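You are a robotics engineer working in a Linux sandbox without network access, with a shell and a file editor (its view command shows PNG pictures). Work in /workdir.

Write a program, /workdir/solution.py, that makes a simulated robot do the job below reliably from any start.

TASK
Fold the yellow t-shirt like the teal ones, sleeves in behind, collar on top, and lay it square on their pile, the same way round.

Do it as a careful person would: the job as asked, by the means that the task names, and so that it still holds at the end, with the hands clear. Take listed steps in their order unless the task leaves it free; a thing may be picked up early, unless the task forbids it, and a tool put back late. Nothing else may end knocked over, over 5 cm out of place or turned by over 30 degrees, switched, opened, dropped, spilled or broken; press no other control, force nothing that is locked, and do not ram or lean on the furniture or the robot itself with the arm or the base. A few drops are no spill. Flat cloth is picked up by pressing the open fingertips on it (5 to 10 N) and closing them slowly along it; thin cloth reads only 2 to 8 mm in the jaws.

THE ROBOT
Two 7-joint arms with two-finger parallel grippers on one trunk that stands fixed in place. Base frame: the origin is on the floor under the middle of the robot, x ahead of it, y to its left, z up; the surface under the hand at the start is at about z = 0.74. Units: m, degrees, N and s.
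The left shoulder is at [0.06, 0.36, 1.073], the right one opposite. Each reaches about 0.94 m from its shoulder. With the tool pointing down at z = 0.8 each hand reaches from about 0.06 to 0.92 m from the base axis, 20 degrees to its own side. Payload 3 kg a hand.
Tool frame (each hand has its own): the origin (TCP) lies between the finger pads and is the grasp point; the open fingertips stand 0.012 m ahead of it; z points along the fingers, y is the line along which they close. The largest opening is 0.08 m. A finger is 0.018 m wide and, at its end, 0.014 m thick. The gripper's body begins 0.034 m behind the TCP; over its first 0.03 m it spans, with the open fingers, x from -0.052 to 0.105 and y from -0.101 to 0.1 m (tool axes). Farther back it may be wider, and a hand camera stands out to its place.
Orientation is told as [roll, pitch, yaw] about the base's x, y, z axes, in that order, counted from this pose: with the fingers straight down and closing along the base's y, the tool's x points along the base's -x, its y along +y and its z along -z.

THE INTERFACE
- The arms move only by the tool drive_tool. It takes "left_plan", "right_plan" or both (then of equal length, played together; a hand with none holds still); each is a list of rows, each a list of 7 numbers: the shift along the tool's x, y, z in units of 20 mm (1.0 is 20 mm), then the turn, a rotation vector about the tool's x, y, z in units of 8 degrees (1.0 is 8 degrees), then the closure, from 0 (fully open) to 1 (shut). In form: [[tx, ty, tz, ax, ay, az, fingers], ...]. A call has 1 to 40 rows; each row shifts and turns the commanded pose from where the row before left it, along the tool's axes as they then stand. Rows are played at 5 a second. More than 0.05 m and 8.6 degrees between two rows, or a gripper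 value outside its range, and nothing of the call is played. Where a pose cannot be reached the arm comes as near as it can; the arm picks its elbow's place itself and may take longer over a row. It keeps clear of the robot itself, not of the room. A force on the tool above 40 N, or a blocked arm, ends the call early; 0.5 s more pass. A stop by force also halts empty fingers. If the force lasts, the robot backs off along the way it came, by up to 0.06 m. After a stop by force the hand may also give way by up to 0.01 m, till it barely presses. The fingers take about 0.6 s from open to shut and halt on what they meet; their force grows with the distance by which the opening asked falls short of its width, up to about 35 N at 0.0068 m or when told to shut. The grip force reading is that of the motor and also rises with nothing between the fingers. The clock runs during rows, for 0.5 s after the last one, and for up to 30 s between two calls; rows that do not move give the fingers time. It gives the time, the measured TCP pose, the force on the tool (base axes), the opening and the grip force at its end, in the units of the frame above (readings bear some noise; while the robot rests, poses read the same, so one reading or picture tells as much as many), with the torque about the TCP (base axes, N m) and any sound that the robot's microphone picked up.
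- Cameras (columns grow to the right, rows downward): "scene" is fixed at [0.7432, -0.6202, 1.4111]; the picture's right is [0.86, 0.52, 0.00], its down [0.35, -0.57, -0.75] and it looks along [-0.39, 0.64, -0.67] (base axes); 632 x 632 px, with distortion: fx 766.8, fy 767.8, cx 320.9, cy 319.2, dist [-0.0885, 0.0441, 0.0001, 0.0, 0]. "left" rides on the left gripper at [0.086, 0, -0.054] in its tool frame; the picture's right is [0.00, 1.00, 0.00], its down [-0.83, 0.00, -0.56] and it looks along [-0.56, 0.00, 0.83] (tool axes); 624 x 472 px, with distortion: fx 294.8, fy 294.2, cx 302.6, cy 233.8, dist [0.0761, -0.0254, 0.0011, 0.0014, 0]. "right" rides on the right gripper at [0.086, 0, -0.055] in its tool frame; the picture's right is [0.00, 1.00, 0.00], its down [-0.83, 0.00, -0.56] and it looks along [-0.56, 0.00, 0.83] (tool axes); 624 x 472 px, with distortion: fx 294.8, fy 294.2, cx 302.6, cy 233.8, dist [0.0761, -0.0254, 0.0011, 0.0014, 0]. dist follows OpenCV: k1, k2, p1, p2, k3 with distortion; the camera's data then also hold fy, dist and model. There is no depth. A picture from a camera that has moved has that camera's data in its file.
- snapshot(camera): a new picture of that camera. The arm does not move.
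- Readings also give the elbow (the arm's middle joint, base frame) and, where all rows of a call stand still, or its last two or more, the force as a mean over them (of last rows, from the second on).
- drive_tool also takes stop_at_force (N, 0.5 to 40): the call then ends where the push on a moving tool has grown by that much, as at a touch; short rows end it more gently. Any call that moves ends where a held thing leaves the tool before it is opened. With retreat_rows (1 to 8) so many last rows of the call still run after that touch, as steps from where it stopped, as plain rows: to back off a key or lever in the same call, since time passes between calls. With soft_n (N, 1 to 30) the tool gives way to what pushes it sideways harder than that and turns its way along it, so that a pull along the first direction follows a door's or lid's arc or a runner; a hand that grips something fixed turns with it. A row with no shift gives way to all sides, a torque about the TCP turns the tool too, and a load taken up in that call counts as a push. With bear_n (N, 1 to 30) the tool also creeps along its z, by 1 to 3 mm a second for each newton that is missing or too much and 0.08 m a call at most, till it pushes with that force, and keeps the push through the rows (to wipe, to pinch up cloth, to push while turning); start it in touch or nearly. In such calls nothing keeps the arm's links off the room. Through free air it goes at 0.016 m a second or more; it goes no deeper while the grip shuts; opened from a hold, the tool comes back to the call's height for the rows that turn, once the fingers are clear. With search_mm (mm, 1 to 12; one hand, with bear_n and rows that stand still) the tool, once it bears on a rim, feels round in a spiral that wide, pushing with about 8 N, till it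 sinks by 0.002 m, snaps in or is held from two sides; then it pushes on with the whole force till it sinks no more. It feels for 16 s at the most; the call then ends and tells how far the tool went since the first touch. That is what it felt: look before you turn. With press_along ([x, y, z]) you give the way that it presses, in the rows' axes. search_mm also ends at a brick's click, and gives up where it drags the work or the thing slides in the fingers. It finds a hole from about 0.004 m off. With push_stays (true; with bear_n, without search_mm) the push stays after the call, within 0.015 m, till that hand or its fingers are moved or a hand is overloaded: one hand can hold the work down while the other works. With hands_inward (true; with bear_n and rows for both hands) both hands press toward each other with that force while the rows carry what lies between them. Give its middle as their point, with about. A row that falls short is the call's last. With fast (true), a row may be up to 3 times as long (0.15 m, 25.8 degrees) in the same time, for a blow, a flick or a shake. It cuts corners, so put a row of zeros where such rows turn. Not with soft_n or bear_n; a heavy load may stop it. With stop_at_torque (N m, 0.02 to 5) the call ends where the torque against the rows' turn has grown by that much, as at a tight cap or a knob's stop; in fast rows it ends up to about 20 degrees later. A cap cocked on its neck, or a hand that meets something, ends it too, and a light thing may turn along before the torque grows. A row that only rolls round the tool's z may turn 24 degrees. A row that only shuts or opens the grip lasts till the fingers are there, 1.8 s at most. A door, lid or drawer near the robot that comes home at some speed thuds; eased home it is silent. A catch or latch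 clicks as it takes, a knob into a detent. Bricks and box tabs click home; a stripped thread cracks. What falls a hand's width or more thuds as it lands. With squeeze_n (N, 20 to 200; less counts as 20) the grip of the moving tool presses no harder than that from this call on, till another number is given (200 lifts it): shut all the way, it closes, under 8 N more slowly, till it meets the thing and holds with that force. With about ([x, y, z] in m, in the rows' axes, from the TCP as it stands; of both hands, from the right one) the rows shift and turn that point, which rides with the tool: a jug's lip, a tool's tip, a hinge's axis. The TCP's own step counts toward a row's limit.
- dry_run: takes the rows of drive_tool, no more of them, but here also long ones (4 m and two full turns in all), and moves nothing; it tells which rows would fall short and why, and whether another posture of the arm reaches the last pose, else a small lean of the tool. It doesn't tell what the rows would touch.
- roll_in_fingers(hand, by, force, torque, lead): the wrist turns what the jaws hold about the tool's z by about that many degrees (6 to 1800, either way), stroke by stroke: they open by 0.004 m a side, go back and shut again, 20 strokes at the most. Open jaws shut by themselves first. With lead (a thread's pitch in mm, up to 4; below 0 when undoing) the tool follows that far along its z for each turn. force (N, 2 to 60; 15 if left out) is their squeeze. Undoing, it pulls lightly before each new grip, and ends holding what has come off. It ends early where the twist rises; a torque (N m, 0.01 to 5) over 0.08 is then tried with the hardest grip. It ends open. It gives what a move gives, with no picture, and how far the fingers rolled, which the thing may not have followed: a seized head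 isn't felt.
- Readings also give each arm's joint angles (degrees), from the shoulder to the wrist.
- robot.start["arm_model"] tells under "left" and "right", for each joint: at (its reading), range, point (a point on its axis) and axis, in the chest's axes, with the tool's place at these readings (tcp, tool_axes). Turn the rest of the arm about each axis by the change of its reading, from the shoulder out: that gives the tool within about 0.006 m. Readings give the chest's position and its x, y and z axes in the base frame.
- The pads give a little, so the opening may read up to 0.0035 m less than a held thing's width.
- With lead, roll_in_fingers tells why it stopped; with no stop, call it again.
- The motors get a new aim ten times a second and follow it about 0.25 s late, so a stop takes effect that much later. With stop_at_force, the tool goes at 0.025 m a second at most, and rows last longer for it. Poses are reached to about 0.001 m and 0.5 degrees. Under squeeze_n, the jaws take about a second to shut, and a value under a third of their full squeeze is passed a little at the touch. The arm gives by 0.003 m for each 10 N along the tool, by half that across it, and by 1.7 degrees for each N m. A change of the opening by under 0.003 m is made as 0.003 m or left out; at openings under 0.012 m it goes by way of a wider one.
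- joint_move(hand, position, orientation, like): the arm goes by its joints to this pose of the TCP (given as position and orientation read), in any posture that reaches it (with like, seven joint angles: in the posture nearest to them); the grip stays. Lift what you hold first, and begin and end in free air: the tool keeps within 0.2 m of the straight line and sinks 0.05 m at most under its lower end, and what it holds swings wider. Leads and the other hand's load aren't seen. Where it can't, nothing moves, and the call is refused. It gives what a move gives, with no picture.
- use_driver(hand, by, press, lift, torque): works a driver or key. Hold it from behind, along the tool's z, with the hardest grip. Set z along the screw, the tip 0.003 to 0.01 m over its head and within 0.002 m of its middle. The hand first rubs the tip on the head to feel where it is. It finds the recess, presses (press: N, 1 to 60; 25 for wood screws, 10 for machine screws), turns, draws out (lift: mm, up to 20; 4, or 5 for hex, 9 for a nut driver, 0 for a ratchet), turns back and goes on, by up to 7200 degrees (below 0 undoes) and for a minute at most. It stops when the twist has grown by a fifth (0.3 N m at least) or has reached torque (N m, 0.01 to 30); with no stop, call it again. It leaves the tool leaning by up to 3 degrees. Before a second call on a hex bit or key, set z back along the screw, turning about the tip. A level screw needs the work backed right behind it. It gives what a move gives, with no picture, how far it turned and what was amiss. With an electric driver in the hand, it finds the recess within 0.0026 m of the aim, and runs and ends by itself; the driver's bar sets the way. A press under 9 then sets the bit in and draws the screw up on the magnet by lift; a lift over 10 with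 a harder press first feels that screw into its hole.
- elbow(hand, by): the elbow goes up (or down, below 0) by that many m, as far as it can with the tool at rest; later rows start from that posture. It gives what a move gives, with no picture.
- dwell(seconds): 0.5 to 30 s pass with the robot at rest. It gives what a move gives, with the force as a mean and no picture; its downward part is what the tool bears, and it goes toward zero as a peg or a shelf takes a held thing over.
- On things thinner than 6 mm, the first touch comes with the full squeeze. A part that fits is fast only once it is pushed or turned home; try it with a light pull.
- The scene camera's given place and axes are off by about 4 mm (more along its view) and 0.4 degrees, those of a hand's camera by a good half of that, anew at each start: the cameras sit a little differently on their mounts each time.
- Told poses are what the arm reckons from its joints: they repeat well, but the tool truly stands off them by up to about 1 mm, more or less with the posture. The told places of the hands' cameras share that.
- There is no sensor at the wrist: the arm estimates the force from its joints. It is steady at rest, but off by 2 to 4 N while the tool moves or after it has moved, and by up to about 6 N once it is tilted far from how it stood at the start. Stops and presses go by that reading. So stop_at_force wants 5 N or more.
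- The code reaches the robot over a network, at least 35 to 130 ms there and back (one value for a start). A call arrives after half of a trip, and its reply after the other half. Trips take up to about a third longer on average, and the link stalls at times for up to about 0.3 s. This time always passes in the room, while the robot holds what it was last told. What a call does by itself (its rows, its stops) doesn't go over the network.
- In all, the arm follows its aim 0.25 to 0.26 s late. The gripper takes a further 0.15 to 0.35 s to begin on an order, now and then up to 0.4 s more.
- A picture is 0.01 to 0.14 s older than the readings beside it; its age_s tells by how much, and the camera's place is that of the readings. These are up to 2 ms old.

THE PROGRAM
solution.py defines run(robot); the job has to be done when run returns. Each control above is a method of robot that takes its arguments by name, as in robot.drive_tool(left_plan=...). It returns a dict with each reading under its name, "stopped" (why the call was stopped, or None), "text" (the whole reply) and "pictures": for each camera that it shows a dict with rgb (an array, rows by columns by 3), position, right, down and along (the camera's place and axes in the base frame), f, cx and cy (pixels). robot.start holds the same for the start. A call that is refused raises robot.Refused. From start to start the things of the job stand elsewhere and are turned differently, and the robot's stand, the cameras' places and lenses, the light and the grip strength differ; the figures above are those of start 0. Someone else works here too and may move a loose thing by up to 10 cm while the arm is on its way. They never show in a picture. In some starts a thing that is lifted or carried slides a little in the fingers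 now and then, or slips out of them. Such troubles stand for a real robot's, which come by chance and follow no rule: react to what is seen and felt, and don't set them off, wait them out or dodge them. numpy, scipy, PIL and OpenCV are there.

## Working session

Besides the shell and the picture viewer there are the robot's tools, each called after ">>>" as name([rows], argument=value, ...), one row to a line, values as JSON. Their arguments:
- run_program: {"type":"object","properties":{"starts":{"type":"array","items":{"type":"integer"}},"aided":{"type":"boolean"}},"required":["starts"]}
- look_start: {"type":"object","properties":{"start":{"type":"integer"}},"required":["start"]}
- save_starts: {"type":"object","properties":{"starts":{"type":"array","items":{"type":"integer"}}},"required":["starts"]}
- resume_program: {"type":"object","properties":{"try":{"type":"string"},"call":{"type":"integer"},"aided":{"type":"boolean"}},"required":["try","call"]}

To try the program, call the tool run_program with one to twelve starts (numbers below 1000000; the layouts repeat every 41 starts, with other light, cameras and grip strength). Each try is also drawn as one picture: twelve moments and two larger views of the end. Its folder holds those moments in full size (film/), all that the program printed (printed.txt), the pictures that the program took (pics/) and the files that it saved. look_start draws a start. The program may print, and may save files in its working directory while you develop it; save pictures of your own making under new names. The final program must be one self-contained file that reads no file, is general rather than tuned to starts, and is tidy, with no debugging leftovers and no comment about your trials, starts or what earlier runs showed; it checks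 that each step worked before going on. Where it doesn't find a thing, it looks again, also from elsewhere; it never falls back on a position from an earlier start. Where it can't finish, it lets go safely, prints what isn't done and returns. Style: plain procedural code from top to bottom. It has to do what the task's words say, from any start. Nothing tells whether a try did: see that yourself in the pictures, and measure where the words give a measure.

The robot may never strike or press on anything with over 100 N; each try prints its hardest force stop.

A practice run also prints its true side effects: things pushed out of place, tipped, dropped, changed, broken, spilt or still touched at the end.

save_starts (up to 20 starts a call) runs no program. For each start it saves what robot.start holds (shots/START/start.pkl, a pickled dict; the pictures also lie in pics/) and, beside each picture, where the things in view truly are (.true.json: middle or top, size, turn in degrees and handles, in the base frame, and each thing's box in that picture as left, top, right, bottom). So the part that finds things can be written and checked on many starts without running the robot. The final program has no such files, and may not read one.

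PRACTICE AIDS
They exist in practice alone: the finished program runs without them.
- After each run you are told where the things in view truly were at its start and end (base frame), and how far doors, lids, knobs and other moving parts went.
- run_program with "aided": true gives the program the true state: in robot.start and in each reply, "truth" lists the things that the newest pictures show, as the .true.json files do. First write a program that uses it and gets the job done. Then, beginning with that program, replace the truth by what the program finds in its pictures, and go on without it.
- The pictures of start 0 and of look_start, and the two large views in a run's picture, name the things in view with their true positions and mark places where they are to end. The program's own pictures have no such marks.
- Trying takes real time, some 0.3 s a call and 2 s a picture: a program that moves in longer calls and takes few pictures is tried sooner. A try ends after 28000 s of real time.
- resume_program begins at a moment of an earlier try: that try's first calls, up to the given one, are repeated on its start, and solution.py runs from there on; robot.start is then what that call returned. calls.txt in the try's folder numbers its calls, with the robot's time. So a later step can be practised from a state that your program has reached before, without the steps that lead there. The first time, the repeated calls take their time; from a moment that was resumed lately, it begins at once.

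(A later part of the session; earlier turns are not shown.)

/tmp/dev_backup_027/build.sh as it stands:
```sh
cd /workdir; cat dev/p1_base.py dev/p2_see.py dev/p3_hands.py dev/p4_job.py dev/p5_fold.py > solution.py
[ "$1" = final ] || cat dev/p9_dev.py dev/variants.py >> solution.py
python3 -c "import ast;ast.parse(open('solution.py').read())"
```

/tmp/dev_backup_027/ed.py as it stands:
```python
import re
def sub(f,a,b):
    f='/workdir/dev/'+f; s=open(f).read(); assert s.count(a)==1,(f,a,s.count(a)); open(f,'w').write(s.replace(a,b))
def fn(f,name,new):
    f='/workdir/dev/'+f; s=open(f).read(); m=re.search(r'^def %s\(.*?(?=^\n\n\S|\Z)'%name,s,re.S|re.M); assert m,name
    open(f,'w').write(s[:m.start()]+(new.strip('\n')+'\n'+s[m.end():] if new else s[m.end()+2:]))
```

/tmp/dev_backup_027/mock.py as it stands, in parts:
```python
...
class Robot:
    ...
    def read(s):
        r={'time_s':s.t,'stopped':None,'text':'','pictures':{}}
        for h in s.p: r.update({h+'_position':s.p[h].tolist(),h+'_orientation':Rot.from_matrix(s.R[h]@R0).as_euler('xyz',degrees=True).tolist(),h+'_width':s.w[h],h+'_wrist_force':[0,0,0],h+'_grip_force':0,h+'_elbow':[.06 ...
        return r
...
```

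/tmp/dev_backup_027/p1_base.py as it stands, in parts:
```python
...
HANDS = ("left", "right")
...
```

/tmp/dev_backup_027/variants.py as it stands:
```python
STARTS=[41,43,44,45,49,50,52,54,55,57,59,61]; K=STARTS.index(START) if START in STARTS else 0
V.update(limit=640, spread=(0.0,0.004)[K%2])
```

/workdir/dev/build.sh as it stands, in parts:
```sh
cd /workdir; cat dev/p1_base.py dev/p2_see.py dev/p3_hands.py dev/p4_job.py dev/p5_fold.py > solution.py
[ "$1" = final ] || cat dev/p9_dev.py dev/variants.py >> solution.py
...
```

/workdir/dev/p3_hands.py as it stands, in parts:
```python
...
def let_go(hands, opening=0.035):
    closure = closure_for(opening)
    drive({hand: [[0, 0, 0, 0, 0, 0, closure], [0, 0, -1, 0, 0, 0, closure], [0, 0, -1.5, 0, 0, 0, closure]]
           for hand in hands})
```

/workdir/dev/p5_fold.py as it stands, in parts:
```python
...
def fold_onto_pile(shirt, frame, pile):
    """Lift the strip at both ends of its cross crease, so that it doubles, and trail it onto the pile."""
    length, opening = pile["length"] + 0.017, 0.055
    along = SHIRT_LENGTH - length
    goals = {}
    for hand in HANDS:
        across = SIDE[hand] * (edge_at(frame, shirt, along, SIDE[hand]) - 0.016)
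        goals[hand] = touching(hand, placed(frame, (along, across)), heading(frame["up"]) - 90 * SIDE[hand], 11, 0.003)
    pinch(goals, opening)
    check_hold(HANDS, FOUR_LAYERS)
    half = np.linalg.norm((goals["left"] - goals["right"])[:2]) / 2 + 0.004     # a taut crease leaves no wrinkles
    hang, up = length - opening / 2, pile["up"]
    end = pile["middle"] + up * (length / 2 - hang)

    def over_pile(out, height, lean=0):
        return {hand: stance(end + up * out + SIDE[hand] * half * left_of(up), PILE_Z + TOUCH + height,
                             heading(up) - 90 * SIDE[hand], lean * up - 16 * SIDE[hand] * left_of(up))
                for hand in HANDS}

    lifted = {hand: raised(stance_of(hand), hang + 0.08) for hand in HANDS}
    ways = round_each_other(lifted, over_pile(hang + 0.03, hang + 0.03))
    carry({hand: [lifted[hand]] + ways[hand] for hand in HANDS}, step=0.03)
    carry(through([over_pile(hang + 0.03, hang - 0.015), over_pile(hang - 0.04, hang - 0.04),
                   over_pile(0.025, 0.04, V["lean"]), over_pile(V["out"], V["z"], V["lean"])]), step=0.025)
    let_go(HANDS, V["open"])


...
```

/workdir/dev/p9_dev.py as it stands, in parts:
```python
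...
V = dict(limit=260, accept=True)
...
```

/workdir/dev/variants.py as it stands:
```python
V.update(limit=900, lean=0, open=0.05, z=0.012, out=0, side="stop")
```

```bash
cd /workdir && python3 - <<'E'
exec(open('dev/ed.py').read())
sub('dev/p5_fold.py','over_pile(0.025, 0.04, V["lean"]), over_pile(V["out"], V["z"], V["lean"])]), step=0.025)','over_pile(0.025, 0.04, 28), over_pile(-0.01, 0.016, 28)]), step=0.025)')
sub('dev/p5_fold.py','let_go(HANDS, V["open"])','let_go(HANDS, 0.026)')
sub('dev/p5_fold.py','pile["length"] + 0.017','pile["length"] + 0.013')
E
grep -n 'V\[' dev/p[1-5]_*.py; awk 'length>120{print FILENAME": "FNR}' dev/p[1-5]_*.py; cat dev/p1_base.py dev/p2_see.py
```

```text
dev/p5_fold.py:143:                   over_pile(0.025, 0.04, V["lean"]), over_pile(V["out"], V["z"], V["lean"])]), step=0.025)
dev/p5_fold.py:144:    let_go(HANDS, V["open"])
"""Open out a crumpled t-shirt, fold it like those on the pile and lay it on top of them."""
import cv2
import numpy as np
from scipy import ndimage
from scipy.optimize import least_squares
from scipy.spatial.transform import Rotation

HANDS = ("left", "right")
SIDE = {"left": 1, "right": -1}
SHOULDER = {hand: np.array([0.06, 0.36 * SIDE[hand], 1.073]) for hand in HANDS}
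TABLE_Z = 0.74
PILE_Z = TABLE_Z + 0.042
PACKET_Z = PILE_Z + 0.023    # the rim of the folded shirt on the pile
TOUCH = 0.015        # height of the TCP over a surface when the fingertips press cloth on it
PRESS = 7.5          # N, for pinching cloth up
TWO_LAYERS = 0.0027  # the least that the jaws read on so many layers of cloth
FOUR_LAYERS = 0.0045
LOADED_LEAN = 12     # degrees, for pushing the pile with the shirt on it
PATIENCE = 1700      # s, after which no new attempt at folding is begun
ELBOW_UP = [27, -22, 0, 125, 0, 83, 27]      # joint angles
# The corners of the gripper's body and of its camera, in the tool frame.
BODY = np.array([(x, y, -0.036) for x in (-0.025, 0.025) for y in (-0.102, 0.102)] +
                [(0.106, y, z) for y in (-0.02, 0.02) for z in (-0.036, -0.08)] +
                [(-0.052, y, -0.06) for y in (-0.102, 0.102)])

# The map of the table: rows run toward the robot, columns toward its right.
CELL = 0.002
MAP_X, MAP_Y = np.meshgrid(np.arange(1.16, 0.12, -CELL), np.arange(0.75, -1.0, -CELL), indexing="ij")

state = {}           # the robot, its last readings and the closures last ordered
room = {}            # the table's edges, the pile and the place to work in


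# ---------------------------------------------------------------- geometry

def unit(v):
    v = np.asarray(v, float)
    return v / max(np.linalg.norm(v), 1e-9)


def heading(v):
    return np.degrees(np.arctan2(v[1], v[0]))


def direction(degrees):
    return np.array([np.cos(np.radians(degrees)), np.sin(np.radians(degrees))])


def left_of(v):
    return np.array([-v[1], v[0]])


def wrapped(degrees):
    return (degrees + 180) % 360 - 180


def axes(roll, pitch, yaw):
    return Rotation.from_euler("xyz", [roll, pitch, yaw], degrees=True).as_matrix() @ np.diag([-1.0, 1, -1])


# A stance is (x, y, z, yaw, lean_x, lean_y): the tool points down, is turned by yaw and is then
# tipped so that its fingers point toward the lean, by as many degrees as the lean is long.

def stance(xy, z, yaw, lean=(0, 0)):
    return np.array([*xy, z, yaw, *lean], float)


def parked(hand):
    return stance((0.38, 0.5 * SIDE[hand]), 1.12, 0)


def stance_axes(s):
    return Rotation.from_rotvec([s[5], -s[4], 0], degrees=True).as_matrix() @ axes(0, 0, s[3])


def easy_yaw(hand, xy):
    """The yaw at which the wrist stands in the middle of its range."""
    return heading(xy - SHOULDER[hand][:2]) - 45 * SIDE[hand]


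def yaw_for(hand, xy, closing, turn=0.0):
    """The yaw at which the fingers close along this line and the wrist has most room for a later turn."""
    middle = easy_yaw(hand, xy) - np.clip(turn / 2, -60, 60)
    return middle + (heading(closing) - middle) % 180 - 90


def stance_of(hand):
    place = np.array(state["reading"][hand + "_position"])
    tool = axes(*state["reading"][hand + "_orientation"])
    lean = unit(tool[:2, 2]) * np.degrees(np.arccos(np.clip(-tool[2, 2], -1, 1)))
    upright = Rotation.from_rotvec([-lean[1], lean[0], 0], degrees=True).as_matrix() @ tool
    rough = heading(place - SHOULDER[hand]) + SIDE[hand] * state["reading"][hand + "_joint angles"][6]
    return stance(place[:2], place[2], rough + wrapped(heading(-upright[:, 0]) - rough), lean)


def strain(hand, s):
    """By how much the wrist is too far from the shoulder or too near it, the wall or the shelf on the wall."""
    tool = stance_axes(s)
    along = tool[:, 2]
    back = SHOULDER[hand] - (s[:3] - 0.207 * along)
    span = np.linalg.norm(back - 0.088 * unit(back - (back @ along) * along))
    top = s[:3] - 0.25 * along
    shelf = min(top[2] - 1.35, top[0] - room["far"] + 0.39)
    wall = s[0] + (BODY @ tool[0]).max() - room["far"] + 0.02
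    return max(0.0, span - 0.703, 0.232 - span, shelf, wall)


def reaches(hand, s):
    return strain(hand, s) <= 0.008


def within_reach(hand, s):
    """The stance, leant from or toward the shoulder no more than the arm needs, with the body clear of the table."""
    if strain(hand, s) > 0:
        out = s[:2] - SHOULDER[hand][:2]
        leans = range(0, 76, 3) if np.linalg.norm(out) > 0.4 else range(0, -40, -3)
        s = min((s + np.r_[0, 0, 0, 0, unit(out) * lean] for lean in leans), key=lambda t: strain(hand, t))
    return raised(s, max(0.0, TABLE_Z + 0.012 - s[2] - (BODY @ stance_axes(s)[2]).min()))


# ---------------------------------------------------------------- moving

def call(control, plans, **options):
    robot = state["robot"]
    try:
        return getattr(robot, control)(**{hand + "_plan": rows for hand, rows in plans.items()}, **options)
    except robot.Refused as refusal:
        raise RuntimeError(str(refusal))


def time_left():
    return state["robot"].start["time_s"] + PATIENCE - state["reading"]["time_s"]


def report(trouble):
    print("A step failed at %.0f s: %s" % (state["reading"]["time_s"], trouble))


def tried(step, *arguments):
    """Do a step that may fail; tells whether it went through."""
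    try:
        step(*arguments)
    except RuntimeError as trouble:
        report(trouble)
        return False
    return True


def drive(plans, **options):
    reply = state["reading"] = call("drive_tool", plans, **options)
    for hand, rows in plans.items():
        state["closure"][hand] = rows[-1][6]
    if reply["stopped"] and "as was asked" not in reply["stopped"]:
        raise RuntimeError(reply["stopped"])


def plan_rows(ways, step, turn):
    """Rows that take the hands through their lists of stances together."""
    count = len(next(iter(ways.values())))
    aimed = {hand: stance_of(hand) for hand in ways}
    poses = {hand: [(s[:3], stance_axes(s))] for hand, s in aimed.items()}
    for k in range(count):
        changes = [ways[hand][k] - aimed[hand] for hand in ways]
        parts = int(np.ceil(max(max(np.linalg.norm(c[:3]) / step, np.linalg.norm(c[3:]) / turn, 1) for c in changes)))
        for hand in ways:
            for s in np.linspace(aimed[hand], ways[hand][k], parts + 1)[1:]:
                s = within_reach(hand, s)
                poses[hand].append((s[:3], stance_axes(s)))
            aimed[hand] = ways[hand][k]
    plans = {hand: [] for hand in ways}
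    for k in range(1, len(next(iter(poses.values())))):
        turns = {hand: Rotation.from_matrix(poses[hand][k - 1][1].T @ poses[hand][k][1]).as_rotvec(degrees=True)
                 for hand in ways}
        parts = int(max(np.linalg.norm(t) for t in turns.values()) / (1.06 * turn)) + 1
        for hand in ways:
            place, tool = poses[hand][k - 1]
            for _ in range(parts):
                shift = tool.T @ (poses[hand][k][0] - place) / parts
                plans[hand].append(np.r_[shift / 0.02, turns[hand] / parts / 8, state["closure"][hand]].tolist())
                tool = tool @ Rotation.from_rotvec(turns[hand] / parts, degrees=True).as_matrix()
    return plans


def move(ways, step=0.048, **options):
    """Take each hand through its stances, provided that the robot finds all of the way in reach."""
    plans, hindered = plan_rows(ways, step, 20 if options.get("fast") else 8), False
    for first in range(0, len(next(iter(plans.values()))), 40):
        part = {hand: rows[first:first + 40] for hand, rows in plans.items()}
        verdict = call("dry_run", part)["text"]
        if "fall short" in verdict and "other arm" not in verdict:
            raise RuntimeError(verdict)
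        drive(part, **options)
        hindered |= "out of reach" in state["reading"]["text"]
    for hand, way in ways.items():
        if hindered and np.linalg.norm((stance_of(hand) - within_reach(hand, way[-1]))[:3]) > 0.008:
            raise RuntimeError("the %s hand fell short" % hand)


def hurry(ways):
    """A quick move through free air, with a still row at its end to settle in."""
    move({hand: way + way[-1:] for hand, way in ways.items()}, step=0.095, fast=True)


def well_placed(hand, goal):
    """Whether the hand has got there, with its elbow up unless it is parked; the elbow sinks aside when it
    dodges the other arm."""
    aside = left_of(unit(goal[:2] - SHOULDER[hand][:2])) @ (state["reading"][hand + "_elbow"] - SHOULDER[hand])[:2]
    upright = abs(aside) < (0.15 if np.allclose(goal, parked(hand)) else 0.05)
    return upright and np.linalg.norm((stance_of(hand) - goal)[:3]) < 0.02


def regain_posture(hand, goal):
    """Go to a stance by the joints, into the posture with the elbow up."""
    angles = Rotation.from_matrix(stance_axes(goal) @ axes(0, 0, 0)).as_euler("xyz", degrees=True)
    state["reading"] = call("joint_move", {}, hand=hand, position=goal[:3].tolist(), orientation=angles.tolist(),
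                            like=ELBOW_UP)


def round_each_other(starts, goals):
    """Ways for both hands on which the line between them turns evenly, so that they keep their distance."""
    gaps = [ends["left"][:2] - ends["right"][:2] for ends in (starts, goals)]
    angles = [wrapped(heading(gap) - 90) + 90 for gap in gaps]
    ways = {hand: [] for hand in HANDS}
    for t in np.linspace(0, 1, int(abs(angles[1] - angles[0]) / 35) + 2)[1:]:
        half = direction(np.interp(t, [0, 1], angles)) * np.interp(t, [0, 1], np.linalg.norm(gaps, axis=1)) / 2
        between = {hand: (1 - t) * starts[hand] + t * goals[hand] for hand in HANDS}
        middle = (between["left"][:2] + between["right"][:2]) / 2
        for hand in HANDS:
            ways[hand].append(np.r_[middle + SIDE[hand] * half, between[hand][2:]])
    return ways


def apart(stances):
    """The stances of both hands, drawn far enough from each other for the hands to turn."""
    gap = (stances["left"] - stances["right"])[:2]
    by = unit(gap) * max(0.0, 0.3 - np.linalg.norm(gap)) / 2
    return {hand: shifted(stances[hand], SIDE[hand] * by) for hand in HANDS}


def raised(s, by):
    return s + np.array([0, 0, by, 0, 0, 0])


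def shifted(s, by, rise=0.0, lean=(0, 0)):
    return s + np.r_[by, rise, 0, lean]


def closure_for(opening):
    return float(1 - opening / 0.08)


# ---------------------------------------------------------------- seeing

def pixels_of(picture, x, y, z):
    """Where points of the base frame lie in a picture; far outside it for those that it cannot show."""
    offset = np.stack(np.broadcast_arrays(x, y, z), -1) - picture["position"]
    depth = np.maximum(offset @ picture["along"], 1e-3)
    a, b = offset @ picture["right"] / depth, offset @ picture["down"] / depth
    k1, k2, p1, p2, k3 = picture.get("dist", np.zeros(5))
    r = np.minimum(a * a + b * b, 2.2)
    scale = 1 + r * (k1 + r * (k2 + r * k3))
    column = (a * scale + 2 * p1 * a * b + p2 * (r + 2 * a * a)) * picture["f"] + picture["cx"]
    row = (b * scale + p1 * (r + 2 * b * b) + 2 * p2 * a * b) * picture.get("fy", picture["f"]) + picture["cy"]
    return np.where(r < 2.2, column, -99).astype("f"), np.where(r < 2.2, row, -99).astype("f")


def read_colours(picture):
    """Add masks of the colours that matter to a hand camera's picture, and one of what the fingers leave free."""
    logs = np.log(cv2.GaussianBlur(picture["rgb"].astype("f"), (0, 0), 0.7) + 4)
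    green, blue = logs[..., 1] - logs[..., 0], logs[..., 2] - logs[..., 1]
    woody = (green < -0.19) & (blue < -0.25) & (1.1 * green - blue < 0.25)
    lit = logs[..., 0] > np.percentile(logs[..., 0], 85) - 0.65
    if woody.mean() > 0.08:      # the wood's own colour tells the camera's colour cast
        green, blue = green - np.median(green[woody]) - 0.27, blue - np.median(blue[woody]) - 0.37
    yellow = (1.1 * green - blue > 0.31) & (blue < -0.38)
    glaring = (picture["rgb"][..., 0] > 246) & (picture["rgb"][..., 2] > 195) & (logs[..., 1] - logs[..., 2] < 0.09)
    pink = (green - blue < -0.17) & (blue > -0.2) | glaring
    teal = green > 0.3
    rows, columns = np.indices(green.shape)
    aside = np.abs(columns - picture["cx"])
    fingers = (rows > 296) & (aside > 88) & (aside < 185 + 1.2 * (rows - 296)) & (rows < 340 + 0.8 * aside)
    return dict(picture, light=logs[..., 1:].mean(-1), shirt=yellow | pink, pale=(blue > -0.22) & (green < 0.1),
                teal=teal, wood=(green < -0.16) & (blue < -0.2) & lit & ~yellow, free=~fingers)


def snapshot(hand):
    return read_colours(state["robot"].snapshot(camera=hand)["pictures"][hand])


def largest(mask):
    labels, count = ndimage.label(mask)
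    return labels == 1 + np.argmax(np.bincount(labels.ravel())[1:]) if count else mask


def on_map(pictures, kind, z):
    """The cells at height z that have this colour in all pictures that show them."""
    votes, views = np.zeros(MAP_X.shape), np.zeros(MAP_X.shape)
    for picture in pictures:
        where = pixels_of(picture, MAP_X, MAP_Y, z)
        shown = cv2.remap(picture["free"].astype("u1"), *where, cv2.INTER_NEAREST)
        votes += cv2.remap(picture[kind].astype("f"), *where, cv2.INTER_LINEAR) * shown
        views += shown
    return votes > np.maximum(views - 0.8, 0.5)


def patch(pictures, kind, z, within=True):
    """The largest patch of a colour on the map, without its holes."""
    mask = (on_map(pictures, kind, z) & within).astype("u1")
    brush = cv2.getStructuringElement(cv2.MORPH_CROSS, (3, 3))
    mask = cv2.morphologyEx(cv2.morphologyEx(mask, cv2.MORPH_CLOSE, brush, iterations=2), cv2.MORPH_OPEN, brush)
    return ndimage.binary_fill_holes(largest(mask > 0))


def hull_of(mask):
    corners = cv2.convexHull(cv2.findNonZero(mask.astype("u1")))
    return cv2.fillConvexPoly(np.zeros(mask.shape, "u1"), corners, 1) > 0


def points_of(mask):
    return np.c_[MAP_X[mask], MAP_Y[mask]]


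def sample(grid, points):
    points = np.asarray(points)
    cells = [(MAP_X[0, 0] - points[..., 0]) / CELL, (MAP_Y[0, 0] - points[..., 1]) / CELL]
    return ndimage.map_coordinates(grid, cells, order=1, mode="nearest", output=float)


def outside_distance(mask):
    """For each cell how far it lies outside the patch; below zero inside it."""
    outer, inner = (cv2.distanceTransform(m.astype("u1"), cv2.DIST_L2, 5) for m in (~mask, mask))
    return cv2.GaussianBlur((outer - inner + mask - 0.5) * CELL, (0, 0), 1)


def outline(mask):
    cells = max(cv2.findContours(mask.astype("u1"), cv2.RETR_EXTERNAL, cv2.CHAIN_APPROX_NONE)[0], key=len)[:, 0]
    return points_of((cells[:, 1], cells[:, 0]))


def tips_of(mask):
    """The corners of a patch: their place and the way they point."""
    rim = outline(mask)
    i, j = np.mgrid[-18:19, -18:19]
    disc = (i * i + j * j <= 18 * 18) / (np.pi * 18 * 18)
    share, along, across = (sample(cv2.filter2D(mask.astype("f"), -1, w), rim) for w in (disc, disc * i, disc * j))
    share = ndimage.gaussian_filter1d(share, 1.5, mode="wrap")
    corners = np.flatnonzero((share == ndimage.minimum_filter1d(share, 25, mode="wrap")) & (share < 0.41))
    return [{"at": rim[k], "out": unit([along[k], across[k]])} for k in corners]


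def box_of(mask, forward):
    """The rectangle that fits a patch, as middle, forward axis (the one nearest to forward), length and width."""
    rim = outline(mask)
    angle = cv2.minAreaRect(rim.astype("f"))[2]
    angle = heading(forward) + (angle - heading(forward) + 45) % 90 - 45

    def gaps(box):
        a, b = rim @ direction(box[0]), rim @ left_of(direction(box[0]))
        return np.max([box[1] - a, a - box[2], box[3] - b, b - box[4]], axis=0)

    a, b = rim @ direction(angle), rim @ left_of(direction(angle))
    box = least_squares(gaps, [angle, a.min(), a.max(), b.min(), b.max()], loss="cauchy", f_scale=0.002,
                        x_scale=[300, 1, 1, 1, 1]).x
    up = direction(box[0])
    box[2] = np.percentile(rim @ up, 98)
    return {"middle": up * (box[1] + box[2]) / 2 + left_of(up) * (box[3] + box[4]) / 2, "up": up,
            "length": box[2] - box[1], "width": box[4] - box[3]}


# ---------------------------------------------------------------- finding the things

# Half of the flat t-shirt's outline, as (distance from the hem, distance from the middle line).
SIDE_SEAM = np.array([(0.05, 0.155), (0.22, 0.157)])
SHOULDER_LINE = np.array([(0.393, 0.130), (0.420, 0.062), (0.429, 0.048), (0.415, 0.025), (0.412, 0.0)])
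SLEEVE_LINE = np.array([(0.393, 0.132), (0.327, 0.243), (0.243, 0.192)])
SHIRT_LENGTH = 0.428
PRINT_AT = np.array([0.262, 0.0])


def find_table(pictures):
    wood = patch(pictures, "wood", TABLE_Z)
    if area_of(wood) < 0.25:
        return None
    xs, ys = np.ma.array(MAP_X, mask=~wood), np.ma.array(MAP_Y, mask=~wood)
    return {"near": np.percentile(xs.min(0).compressed(), 30), "far": np.percentile(xs.max(0).compressed(), 75),
            "left": np.percentile(ys.max(1).compressed(), 90)}


def area_of(mask):
    return mask.sum() * CELL ** 2


def find_pile(pictures):
    """The bare pile's rectangle; its forward axis points from the print to the collar."""
    teal = patch(pictures, "teal", PILE_Z - 0.01)
    if area_of(teal) < 0.012:
        return None
    mask = hull_of(teal)
    emblem = largest(ndimage.binary_opening(mask & ~on_map(pictures, "teal", PILE_Z - 0.01), iterations=5))
    if area_of(emblem) < 0.002:
        return None
    return box_of(mask, points_of(mask).mean(0) - points_of(emblem).mean(0))


def pile_has_moved(pictures):
    """Whether teal cloth shows on the table beside the place where the pile was last seen."""
    teal = patch(pictures, "teal", PILE_Z - 0.01, (MAP_X > room["near"]) & (MAP_X < room["far"]))
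    return np.sum(beyond(room["pile"], points_of(teal)) > 0.025) * CELL ** 2 > 0.002


def find_packet(pictures):
    """The patch of the folded shirt on the pile, with its print, which may reach to the fold."""
    packet = patch(pictures, "shirt", PACKET_Z)
    if area_of(packet) < 0.02:
        return None
    return ndimage.binary_fill_holes(packet | patch(pictures, "pale", PACKET_Z, hull_of(packet)))


def find_loaded_pile(pictures):
    """The pile's rectangle, told by the folded shirt that covers it and by how the pile lies under that."""
    packet = find_packet(pictures)
    if packet is None:
        return None
    box, (offset, turn) = box_of(packet, room["pile"]["up"]), room["under"]
    return dict(room["pile"], middle=placed(frame_of(box), offset), up=direction(heading(box["up"]) + turn))


def find_print(pictures, shirt, z):
    """The middle of the print on the shirt's chest, if most of it shows."""
    emblem = patch(pictures, "pale", z, shirt)
    return points_of(emblem).mean(0) if area_of(emblem) > 0.006 else None


def shows_front(pictures, frame):
    """Whether the deep, stitched neckline of the shirt's front shows, as a dark arc under the collar."""
    bottom, middle, across = np.meshgrid(np.arange(0.342, 0.381, 0.001), np.arange(-0.02, 0.021, 0.002),
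                                         np.arange(-0.034, 0.035, 0.001), indexing="ij")
    spots = placed(frame, np.stack([bottom + 14 * across ** 2, middle + across], -1))
    scores = []
    for picture in pictures:
        column, row = pixels_of(picture, spots[..., 0], spots[..., 1], TABLE_Z + 0.006)
        light = ndimage.gaussian_filter(ndimage.map_coordinates(picture["light"], [row, column], order=1), (0.7, 0, 4))
        scores.append(np.median(np.minimum(light[10:], light[:-10]) - light[5:-5], axis=2).max())
    return np.mean(scores) > 0.036


def far_end(mask, held):
    """The tip of a patch that lies farthest from where it is held."""
    rim, cloth = outline(mask), points_of(mask)
    away = np.linalg.norm(rim - held, axis=1)
    at = rim[(away > away.max() - 0.007) & (np.linalg.norm(rim - rim[away.argmax()], axis=1) < 0.04)].mean(0)
    at = rim[np.linalg.norm(rim - at, axis=1).argmin()]
    return {"at": at, "out": unit(at - cloth[np.linalg.norm(cloth - at, axis=1) < 0.036].mean(0))}


def both_halves(line, count):
    steps = np.r_[0, np.cumsum(np.linalg.norm(np.diff(line, axis=0), axis=1))]
    half = np.column_stack([np.interp(np.linspace(0, steps[-1], count), steps, line[:, k]) for k in (0, 1)])
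    return np.r_[half, half * [1, -1]]


def placed(frame, local):
    """Points given along and across a shirt, in the base frame."""
    return frame["origin"] + np.asarray(local) @ np.array([frame["up"], left_of(frame["up"])])


def local_of(frame, points):
    return (points - frame["origin"]) @ np.array([frame["up"], left_of(frame["up"])]).T


def frame_of(box):
    return {"origin": box["middle"], "up": box["up"]}


def corners_of(box):
    """Far left, far right, near right and near left."""
    return placed(frame_of(box), np.array([(1, 1), (1, -1), (-1, -1), (-1, 1)]) * [box["length"], box["width"]] / 2)


def beyond(box, points):
    """How far points lie outside a rectangle; below zero inside it."""
    return (np.abs(local_of(frame_of(box), points)) - [box["length"] / 2, box["width"] / 2]).max(-1)


def fit_flat(mask, crease=None):
    """Fit the flat outline to a shirt that lies with its collar away from the robot. Its left side may be
    folded under, at this distance from the middle line."""
    field, cloth = outside_distance(mask), points_of(mask)
    model = np.r_[both_halves(SIDE_SEAM, 12), both_halves(SHOULDER_LINE, 20)]
    if crease:
        model = np.r_[model[(model[:, 0] > 0.3) & (model[:, 1] < 0.07)], np.linspace((0.04, crease), (0.3, crease), 16)]

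    def gaps(p):
        return sample(field, placed({"origin": p[:2], "up": direction(p[2])}, model))

    fits = []
    for angle in (-5, 10, 25, 40):
        up = direction(angle)
        origin = cloth.mean(0) + up * ((cloth @ up).max() - cloth.mean(0) @ up - SHIRT_LENGTH)
        fits.append(least_squares(gaps, [*origin, angle], loss="soft_l1", f_scale=0.005, x_scale=[1, 1, 300]))
    best = min(fits, key=lambda fit: fit.cost)
    return {"origin": best.x[:2], "up": direction(best.x[2]), "gaps": np.abs(best.fun)}


def fit_shoulders(mask):
    """The frame of a shirt that lies aslant, if both shoulders and the farther sleeve lie flat."""
    field, shoulders = outside_distance(mask), both_halves(SHOULDER_LINE, 20)
    sleeves = dict(zip((1, -1), np.split(both_halves(SLEEVE_LINE, 24), 2)))

    def frame_at(p, side):
        sleeve_tip = {"origin": p[:2], "up": direction(p[2])}
        return dict(sleeve_tip, origin=placed(sleeve_tip, -SLEEVE_LINE[1] * (1, side)))

    def gaps(p, side):
        return sample(field, placed(frame_at(p, side), np.r_[shoulders, sleeves[side]]))

    fits = [(least_squares(gaps, [*tip["at"], -35 * side], x_scale=[1, 1, 300], args=[side]), side)
            for tip in tips_of(mask) for side in (1, -1)]
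    fits = [(fit.cost, frame_at(fit.x, side)) for fit, side in fits
            if np.abs(fit.fun).mean() < 0.004 and 15 < -side * fit.x[2] < 60]
    return min(fits, key=lambda fit: fit[0])[1] if fits and area_of(mask) > 0.07 else None


def edge_at(frame, mask, along, side, spread=0.012):
    """How far the cloth reaches from the middle line to one side, at this distance from the hem."""
    cloth = local_of(frame, points_of(mask))
    reach = [side * cloth[np.abs(cloth[:, 0] - v) < CELL, 1] for v in np.linspace(along - spread, along + spread, 7)]
    return float(np.median([r.max() if len(r) else 0.0 for r in reach]))


def hem_at(frame, mask, across, spread=0.012):
    """Where the cloth begins at the hem end, at this distance from the middle line."""
    cloth = local_of(frame, points_of(mask))
    ends = [cloth[np.abs(cloth[:, 1] - u) < CELL, 0] for u in np.linspace(across - spread, across + spread, 7)]
    return float(np.median([e.min() if len(e) else SHIRT_LENGTH for e in ends]))Traceback (most recent call last):
  File "<stdin>", line 2, in <module>
  File "<string>", line 3, in sub
FileNotFoundError: [Errno 2] No such file or directory: '/workdir/dev/dev/p5_fold.py'
```

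```bash
cd /workdir && cat dev/p3_hands.py dev/p4_job.py; cat dev/ed.py
```

```text
# ---------------------------------------------------------------- looking

def withdraw(goals):
    """Both hands open and go up to these stances."""
    state["closure"] = {hand: 0.0 for hand in HANDS}
    starts = {hand: raised(stance_of(hand), max(0.0, 0.9 - stance_of(hand)[2])) for hand in HANDS}
    clear = apart(starts)
    ways = round_each_other(clear, goals)
    tried(hurry, {hand: [clear[hand]] + ways[hand] for hand in HANDS})
    for hand in ("left", "right", "left"):
        if not well_placed(hand, goals[hand]):
            tried(regain_posture, hand, within_reach(hand, goals[hand]))


def pictures_from(goals):
    withdraw(goals)
    return [snapshot(hand) for hand in HANDS]


def survey():
    """Find the table's edges and the pile."""
    for x, y in ((0.38, 0.0), (0.45, -0.15), (0.35, 0.2)):
        pictures = pictures_from({"left": stance((x - 0.02, y + 0.15), 1.15, 0, (-15, 0)),
                                  "right": stance((x + 0.02, y - 0.42), 1.15, 0)})
        table, pile = find_table(pictures), find_pile(pictures)
        if table and pile:
            room.update(table, pile=pile)
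            return
    raise RuntimeError("the table with the pile is not in sight")


def look():
    """Look down at the shirt; gives the pictures and the shirt's patch."""
    for y in (0.05, -0.3, 0.3):
        pictures = pictures_from({hand: stance((room["near"] + 0.13, y + 0.17 * SIDE[hand]), 1.17, 0, (-8, 0))
                                  for hand in HANDS})
        shirt = patch(pictures, "shirt", TABLE_Z + 0.006)
        if area_of(shirt) > 0.01:
            return pictures, shirt
    raise RuntimeError("the yellow t-shirt is not in sight")


def view_pile(height=1.08):
    """A picture from over the place where the pile is expected, or from as near to it as the hand gets."""
    pile, shoulder = room["pile"], SHOULDER["right"][:2]
    out = pile["middle"] + 0.06 * pile["up"] - shoulder
    short = unit(out) * max(0.0, np.linalg.norm(out) - 0.68)
    withdraw({"left": parked("left"),
              "right": stance(shoulder + out - short, height, heading(pile["up"]), 130 * short - 21 * pile["up"])})
    return [snapshot("right")]


def look_at_pile(find):
    """Measure the pile from straight above it, following it if it is not where it was expected."""
    for _ in range(4):
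        expected = room["pile"]["middle"]
        pile = find(view_pile()) or find(view_pile(1.17))
        if pile is None:
            survey()
            continue
        room["pile"] = pile
        if np.linalg.norm(pile["middle"] - expected) < 0.035:
            return pile
    raise RuntimeError("the pile cannot be measured")


# ---------------------------------------------------------------- handling cloth

def other_hand(hand):
    return HANDS[hand == "left"]


def touching(hand, xy, yaw, lean=0, thickness=0.0, play=0):
    """The stance in which both fingertips touch the cloth. If the arm needs it, the tool leans across the
    closing line, and turns by up to play."""
    options = sorted(((turn, other) for turn in range(-play, play + 1, 10) for other in range(-39, 19, 3)),
                     key=lambda option: 1.5 * abs(option[0]) + abs(option[1] - lean))
    stances = [stance(xy, TABLE_Z + thickness + TOUCH, yaw + turn, other * direction(yaw + turn))
               for turn, other in options if turn == 0 or abs(yaw + turn - easy_yaw(hand, xy)) < 150]
    return min(stances, key=lambda s: strain(hand, s) + strain(hand, raised(s, 0.03)))


def holds(hand, thickness=0.0007):
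    return state["closure"][hand] == 1 and thickness < state["reading"][hand + "_width"] < 0.025


def check_hold(hands, thickness=0.0007):
    for hand in hands:
        if not holds(hand, thickness):
            raise RuntimeError("the %s hand has not got the cloth" % hand)


def pinch(goals, opening, inward=None, feel_from=0.0):
    """Press the open fingertips on the cloth and close them; the finger on the inward side, if any, stays put."""
    for hand in goals:
        if not reaches(hand, goals[hand]):
            raise RuntimeError("the cloth lies out of the %s hand's reach" % hand)
        state["closure"][hand] = closure_for(opening)
    above = {hand: raised(s, 0.08 + feel_from) for hand, s in goals.items()}
    if len(goals) == 2:
        ways = round_each_other({hand: stance_of(hand) for hand in HANDS}, apart(above))
    else:
        ways = {hand: [] for hand in goals}
    hurry({hand: ways[hand] + [s, raised(s, -0.05), raised(s, -0.074)] for hand, s in above.items()})
    if feel_from:
        move({hand: [s] for hand, s in goals.items()}, stop_at_force=6)
    sides = {hand: np.sign(stance_axes(s)[:2, 1] @ inward[hand]) if inward else 0 for hand, s in goals.items()}
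    for settling in (6, 1, 1):
        closures = np.linspace(closure_for(opening), 1, int(opening / 0.0049) + 2).tolist()
        creep = opening / 2 / 0.02 / (len(closures) - 1)
        try:
            drive({hand: [[0, 0, 0, 0, 0, 0, closures[0]]] * settling +
                         [[0, float(side * creep), 0, 0, 0, 0, closure] for closure in closures[1:]] +
                         [[0, 0, 0, 0, 0, 0, 1.0]] * 2 for hand, side in sides.items()}, bear_n=PRESS)
            break
        except RuntimeError as stop:
            if "left the tool" not in str(stop):     # a fold that collapses between the fingers feels like a loss
                raise
            opening = max(0.0, min(state["reading"][hand + "_width"] for hand in goals) - 0.007)
    check_hold(goals)


def carry(ways, **options):
    move(ways, **options)
    check_hold(ways)


def let_go(hands, opening=0.035):
    closure = closure_for(opening)
    drive({hand: [[0, 0, 0, 0, 0, 0, closure], [0, 0, -1, 0, 0, 0, closure], [0, 0, -1.5, 0, 0, 0, closure]]
           for hand in hands})


# ---------------------------------------------------------------- spreading the shirt out

def grip_for(hand, shirt, tip, turn):
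    """The stance and opening that put both fingertips on cloth across a tip and leave room for a later turn."""
    across, depth = left_of(tip["out"]), 0.02 + 0.012 * (state["mishaps"] % 3)
    line = tip["at"] - depth * tip["out"] + np.arange(-0.035, 0.035, 0.001)[:, None] * across
    cloth = line[(sample(shirt.astype("f"), line) > 0.5) | (np.arange(len(line)) == 35)]
    spot, opening = cloth.mean(0), np.clip(len(cloth) * 0.001 - 0.012, 0.018, 0.04)
    return touching(hand, spot, yaw_for(hand, spot, across, turn), thickness=0.003, play=60), opening


def pinch_tip(hand, goal, opening):
    pinch({hand: goal}, opening, feel_from=0.07 if beyond(room["pile"], goal[:2]) < 0.04 else 0.02)


def take_tip(shirt, toward, hand):
    """Pinch the tip that lies farthest that way, with this hand if it reaches, and trail the shirt aside by it."""
    free = [tip for tip in tips_of(shirt) if room["near"] < tip["at"][0] < min(room["far"] - 0.1, 0.85) and
            tip["at"][1] < room["left"]]
    tip = max(free, key=lambda tip: tip["at"] @ toward, default={"at": points_of(shirt).mean(0), "out": direction(90)})
    grips = {h: grip_for(h, shirt, tip, SIDE[h] * (100 - (SIDE[h] * heading(tip["out"]) + 10) % 360)) for h in HANDS}
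    if not reaches(hand, grips[hand][0]):
        hand = other_hand(hand)
    hurry({other_hand(hand): [parked(other_hand(hand))]})
    pinch_tip(hand, *grips[hand])
    trail_aside(hand)
    return hand


def trail_aside(hand):
    """Hang the shirt from this hand and trail it to the hand's side, so that its lowest corner lies farthest off."""
    x, yaw = room["front"] + 0.1, -90 * SIDE[hand]
    right = max(room["middle"] - 0.29, corners_of(room["pile"])[:, 1].max() + 0.07)
    begin, end = (right, min(right + 0.5, room["middle"] + 0.26, room["left"] - 0.07))[::SIDE[hand]]
    lifted = raised(stance_of(hand), max(0.0, 0.95 - stance_of(hand)[2]))
    carry({hand: [lifted] + [stance((x, begin), 1.28, yaw)] * 6 +
           [stance((x, y), z, yaw) for y, z in ((begin, 1.2), (end - 0.08 * SIDE[hand], 0.86), (end, 0.82))]})


def open_out(shirt, toward, hand):
    """Take the shirt by a tip, then by the corner that hangs lowest from it; hold it taut between the two and
    lay it down, trailing it toward the robot."""
    first = take_tip(shirt, toward, hand)
    second, held = other_hand(first), stance_of(first)[:2]
    state["closure"][second] = 0.0
    hurry({second: [stance(held + (0.04, 0.42 * SIDE[second]), 1.04, 0, (-20, 0))]})
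    pictures = [snapshot(second)]
    line = patch(pictures, "shirt", TABLE_Z + 0.008)
    if area_of(line) < 0.005:
        raise RuntimeError("the trailing end is not in sight")
    end = far_end(line, held)
    turn = wrapped(90 * SIDE[second] - heading(end["out"]))
    goal, opening = grip_for(second, line, end, turn)
    pinch_tip(second, goal, opening)
    yaws = {first: -90 * SIDE[first], second: goal[3] + turn}
    place = {"origin": np.array([room["front"] - 0.01, room["middle"]]), "up": direction(0)}
    half = hang_up(place, 0.23, 1.1, yaws, 0.22)
    carry(through([pair(place, out, half, z, yaws) for out, z in ((0.32, 1.09), (0.3, 1.03), (0.05, 0.8), (0, 0.775))]))
    let_go(HANDS)


def holding_aloft():
    return [hand for hand in HANDS if holds(hand) and stance_of(hand)[2] > PILE_Z + 0.06]


def set_down():
    """After a mishap: free both hands without letting the shirt fall."""
    aloft = holding_aloft()[:1]
    free = [hand for hand in HANDS if hand not in aloft]
    tried(drive, {hand: [[0, 0, -0.4, 0, 0, 0, state["closure"][hand]]] for hand in free})
    tried(let_go, free, 0.055)
    for hand in aloft:
        tried(hurry, {free[0]: [shifted(stance_of(free[0]), (0, 0.1 * SIDE[free[0]]), 0.03), parked(free[0])]})
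        if not tried(trail_aside, hand) and holds(hand):
            tried(move, {hand: [raised(stance_of(hand), PILE_Z + 0.06 - stance_of(hand)[2])]})
        tried(let_go, [hand])


def pair(frame, along, half, z, yaws):
    """Stances to both sides of a frame's middle line."""
    return {hand: stance(placed(frame, (along, half * SIDE[hand])), z, heading(frame["up"]) + yaws[hand])
            for hand in HANDS}


def through(pairs):
    return {hand: [p[hand] for p in pairs] for hand in HANDS}


def hang_up(frame, along, z, yaws, widest):
    """Lift what both hands hold and draw it just taut; gives half the distance between the hands."""
    starts = {hand: raised(stance_of(hand), 0.06) for hand in HANDS}
    half = min(np.linalg.norm((starts["left"] - starts["right"])[:2]) / 2 - 0.005, widest - 0.01)
    ways = round_each_other(starts, pair(frame, along, half, z, yaws))
    carry({hand: [starts[hand]] + ways[hand] for hand in HANDS})
    carry(through([pair(frame, along, widest, z, yaws)]), stop_at_force=5)
    return np.linalg.norm((stance_of("left") - stance_of("right"))[:2]) / 2 - 0.004


def lay_by_shoulders(shirt, frame):
    """Hold the shirt up by its shoulders, so that front and back hang evenly, and lay it down hem first."""
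    field, turn = outside_distance(shirt), -heading(frame["up"])
    goals, inward = {}, {}
    for hand in HANDS:
        inward[hand] = -direction(30 * SIDE[hand] - turn)
        line = placed(frame, (0.393, 0.132 * SIDE[hand])) + np.arange(-0.02, 0.06, 0.001)[:, None] * inward[hand]
        spot = line[np.argmin(np.abs(sample(field, line) + 0.018))]
        goals[hand] = touching(hand, spot, -55 * SIDE[hand] - turn, play=20)
    pinch(goals, 0.03, inward)
    yaws = {hand: -55 * SIDE[hand] for hand in HANDS}
    half = hang_up(room["flat"], 0.11, 1.16, yaws, 0.124)
    carry(through([pair(room["flat"], out, half, z, yaws) for out, z in
                   ((-0.06, 1.16), (-0.06, 1.14), (-0.015, 1.1), (0.33, 0.795), (0.375, 0.775), (0.37, 0.765))]))
    let_go(HANDS)
import re
def sub(f,a,b):
    f='/workdir/dev/'+f; s=open(f).read(); assert s.count(a)==1,(f,a,s.count(a)); open(f,'w').write(s.replace(a,b))
def fn(f,name,new):
    f='/workdir/dev/'+f; s=open(f).read(); m=re.search(r'^def %s\(.*?(?=^\n\n\S|\Z)'%name,s,re.S|re.M); assert m,name
    open(f,'w').write(s[:m.start()]+(new.strip('\n')+'\n'+s[m.end():] if new else s[m.end()+2:]))
```

```bash
cd /workdir && python3 - <<'E'
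exec(open('dev/ed.py').read())
sub('p5_fold.py','over_pile(0.025, 0.04, V["lean"]), over_pile(V["out"], V["z"], V["lean"])]), step=0.025)','over_pile(0.025, 0.04, 28), over_pile(-0.01, 0.016, 28)]), step=0.025)')
sub('p5_fold.py','let_go(HANDS, V["open"])','let_go(HANDS, 0.026)')
sub('p5_fold.py','pile["length"] + 0.017','pile["length"] + 0.013')
E
grep -n 'V\[' dev/p[1-5]_*.py; awk 'length>120{print FILENAME": "FNR}' dev/p[1-5]_*.py
echo 'V.update(limit=300)' > dev/variants.py; sh dev/build.sh; timeout 500 python3 dev/mock.py 12 006_start11/{survey,l0} 016_start28/l01 022_start17/{l02,l03,l04,l05} 2>&1 | tail -15; sh dev/build.sh final; python3 -m pyflakes solution.py; wc -l solution.py; cp solution.py /tmp/solution_030.py; rm -rf /tmp/dev_backup_030; mkdir /tmp/dev_backup_030; cp dev/*.py dev/*.sh /tmp/dev_backup_030/
```

```text
286.6     6 fast l [0.478 0.22  1.17 ] [ 0. -8. -0.] w80.0 F[0 0 0] r [ 0.478 -0.12   1.17 ] [ 0. -8. -0.] w80.0 F[0 0 0] 
286.6 LOOK 12 []
288.3     6 fast l [0.38 0.5  1.12] [-0. -0. -0.] w80.0 F[0 0 0] r [ 0.584 -0.43   1.08 ] [-21. -20.   7.] w80.0 F[0 0 0] 
288.3 REGAIN right [0.06, -0.26, 1.39] [0.06, -0.26, 1.39] 0.0 False [0, 0, 0, 0, 0, 0, -45] None
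288.3 == push_pile
290.2     7 fast r [ 0.481 -0.534  0.826] [69.  0.  0.] w80.0 F[0 0 0] 
291.1     2 stop_at_force r [ 0.481 -0.534  0.756] [69.  0.  0.] w80.0 F[0 0 0] 
293.8     11 stop_at_force r [ 0.547 -0.356  0.756] [69.  0.  0.] w80.0 F[0 0 0] 
295.1     4 r [ 0.537 -0.384  0.856] [69.  0.  0.] w80.0 F[0 0 0] 
297.0     7 fast l [0.38 0.5  1.12] [ 0. -0. -0.] w80.0 F[0 0 0] r [ 0.64 -0.28  1.08] [-21. -20.   7.] w80.0 F[0 0 0] 
298.3     4 fast l [0.38 0.5  1.12] [ 0. -0. -0.] w80.0 F[0 0 0] r [ 0.584 -0.43   1.08 ] [-21. -20.   7.] w80.0 F[0 0 0] 
298.3 == push_pile
300.2     7 fast r [ 0.481 -0.534  0.826] [69.  0. -0.] w80.0 F[0 0 0] 
300.2 END {'limit': 300, 'accept': True}
 16.958641052246094
1082 solution.py
python3.13: No module named pyflakes
```

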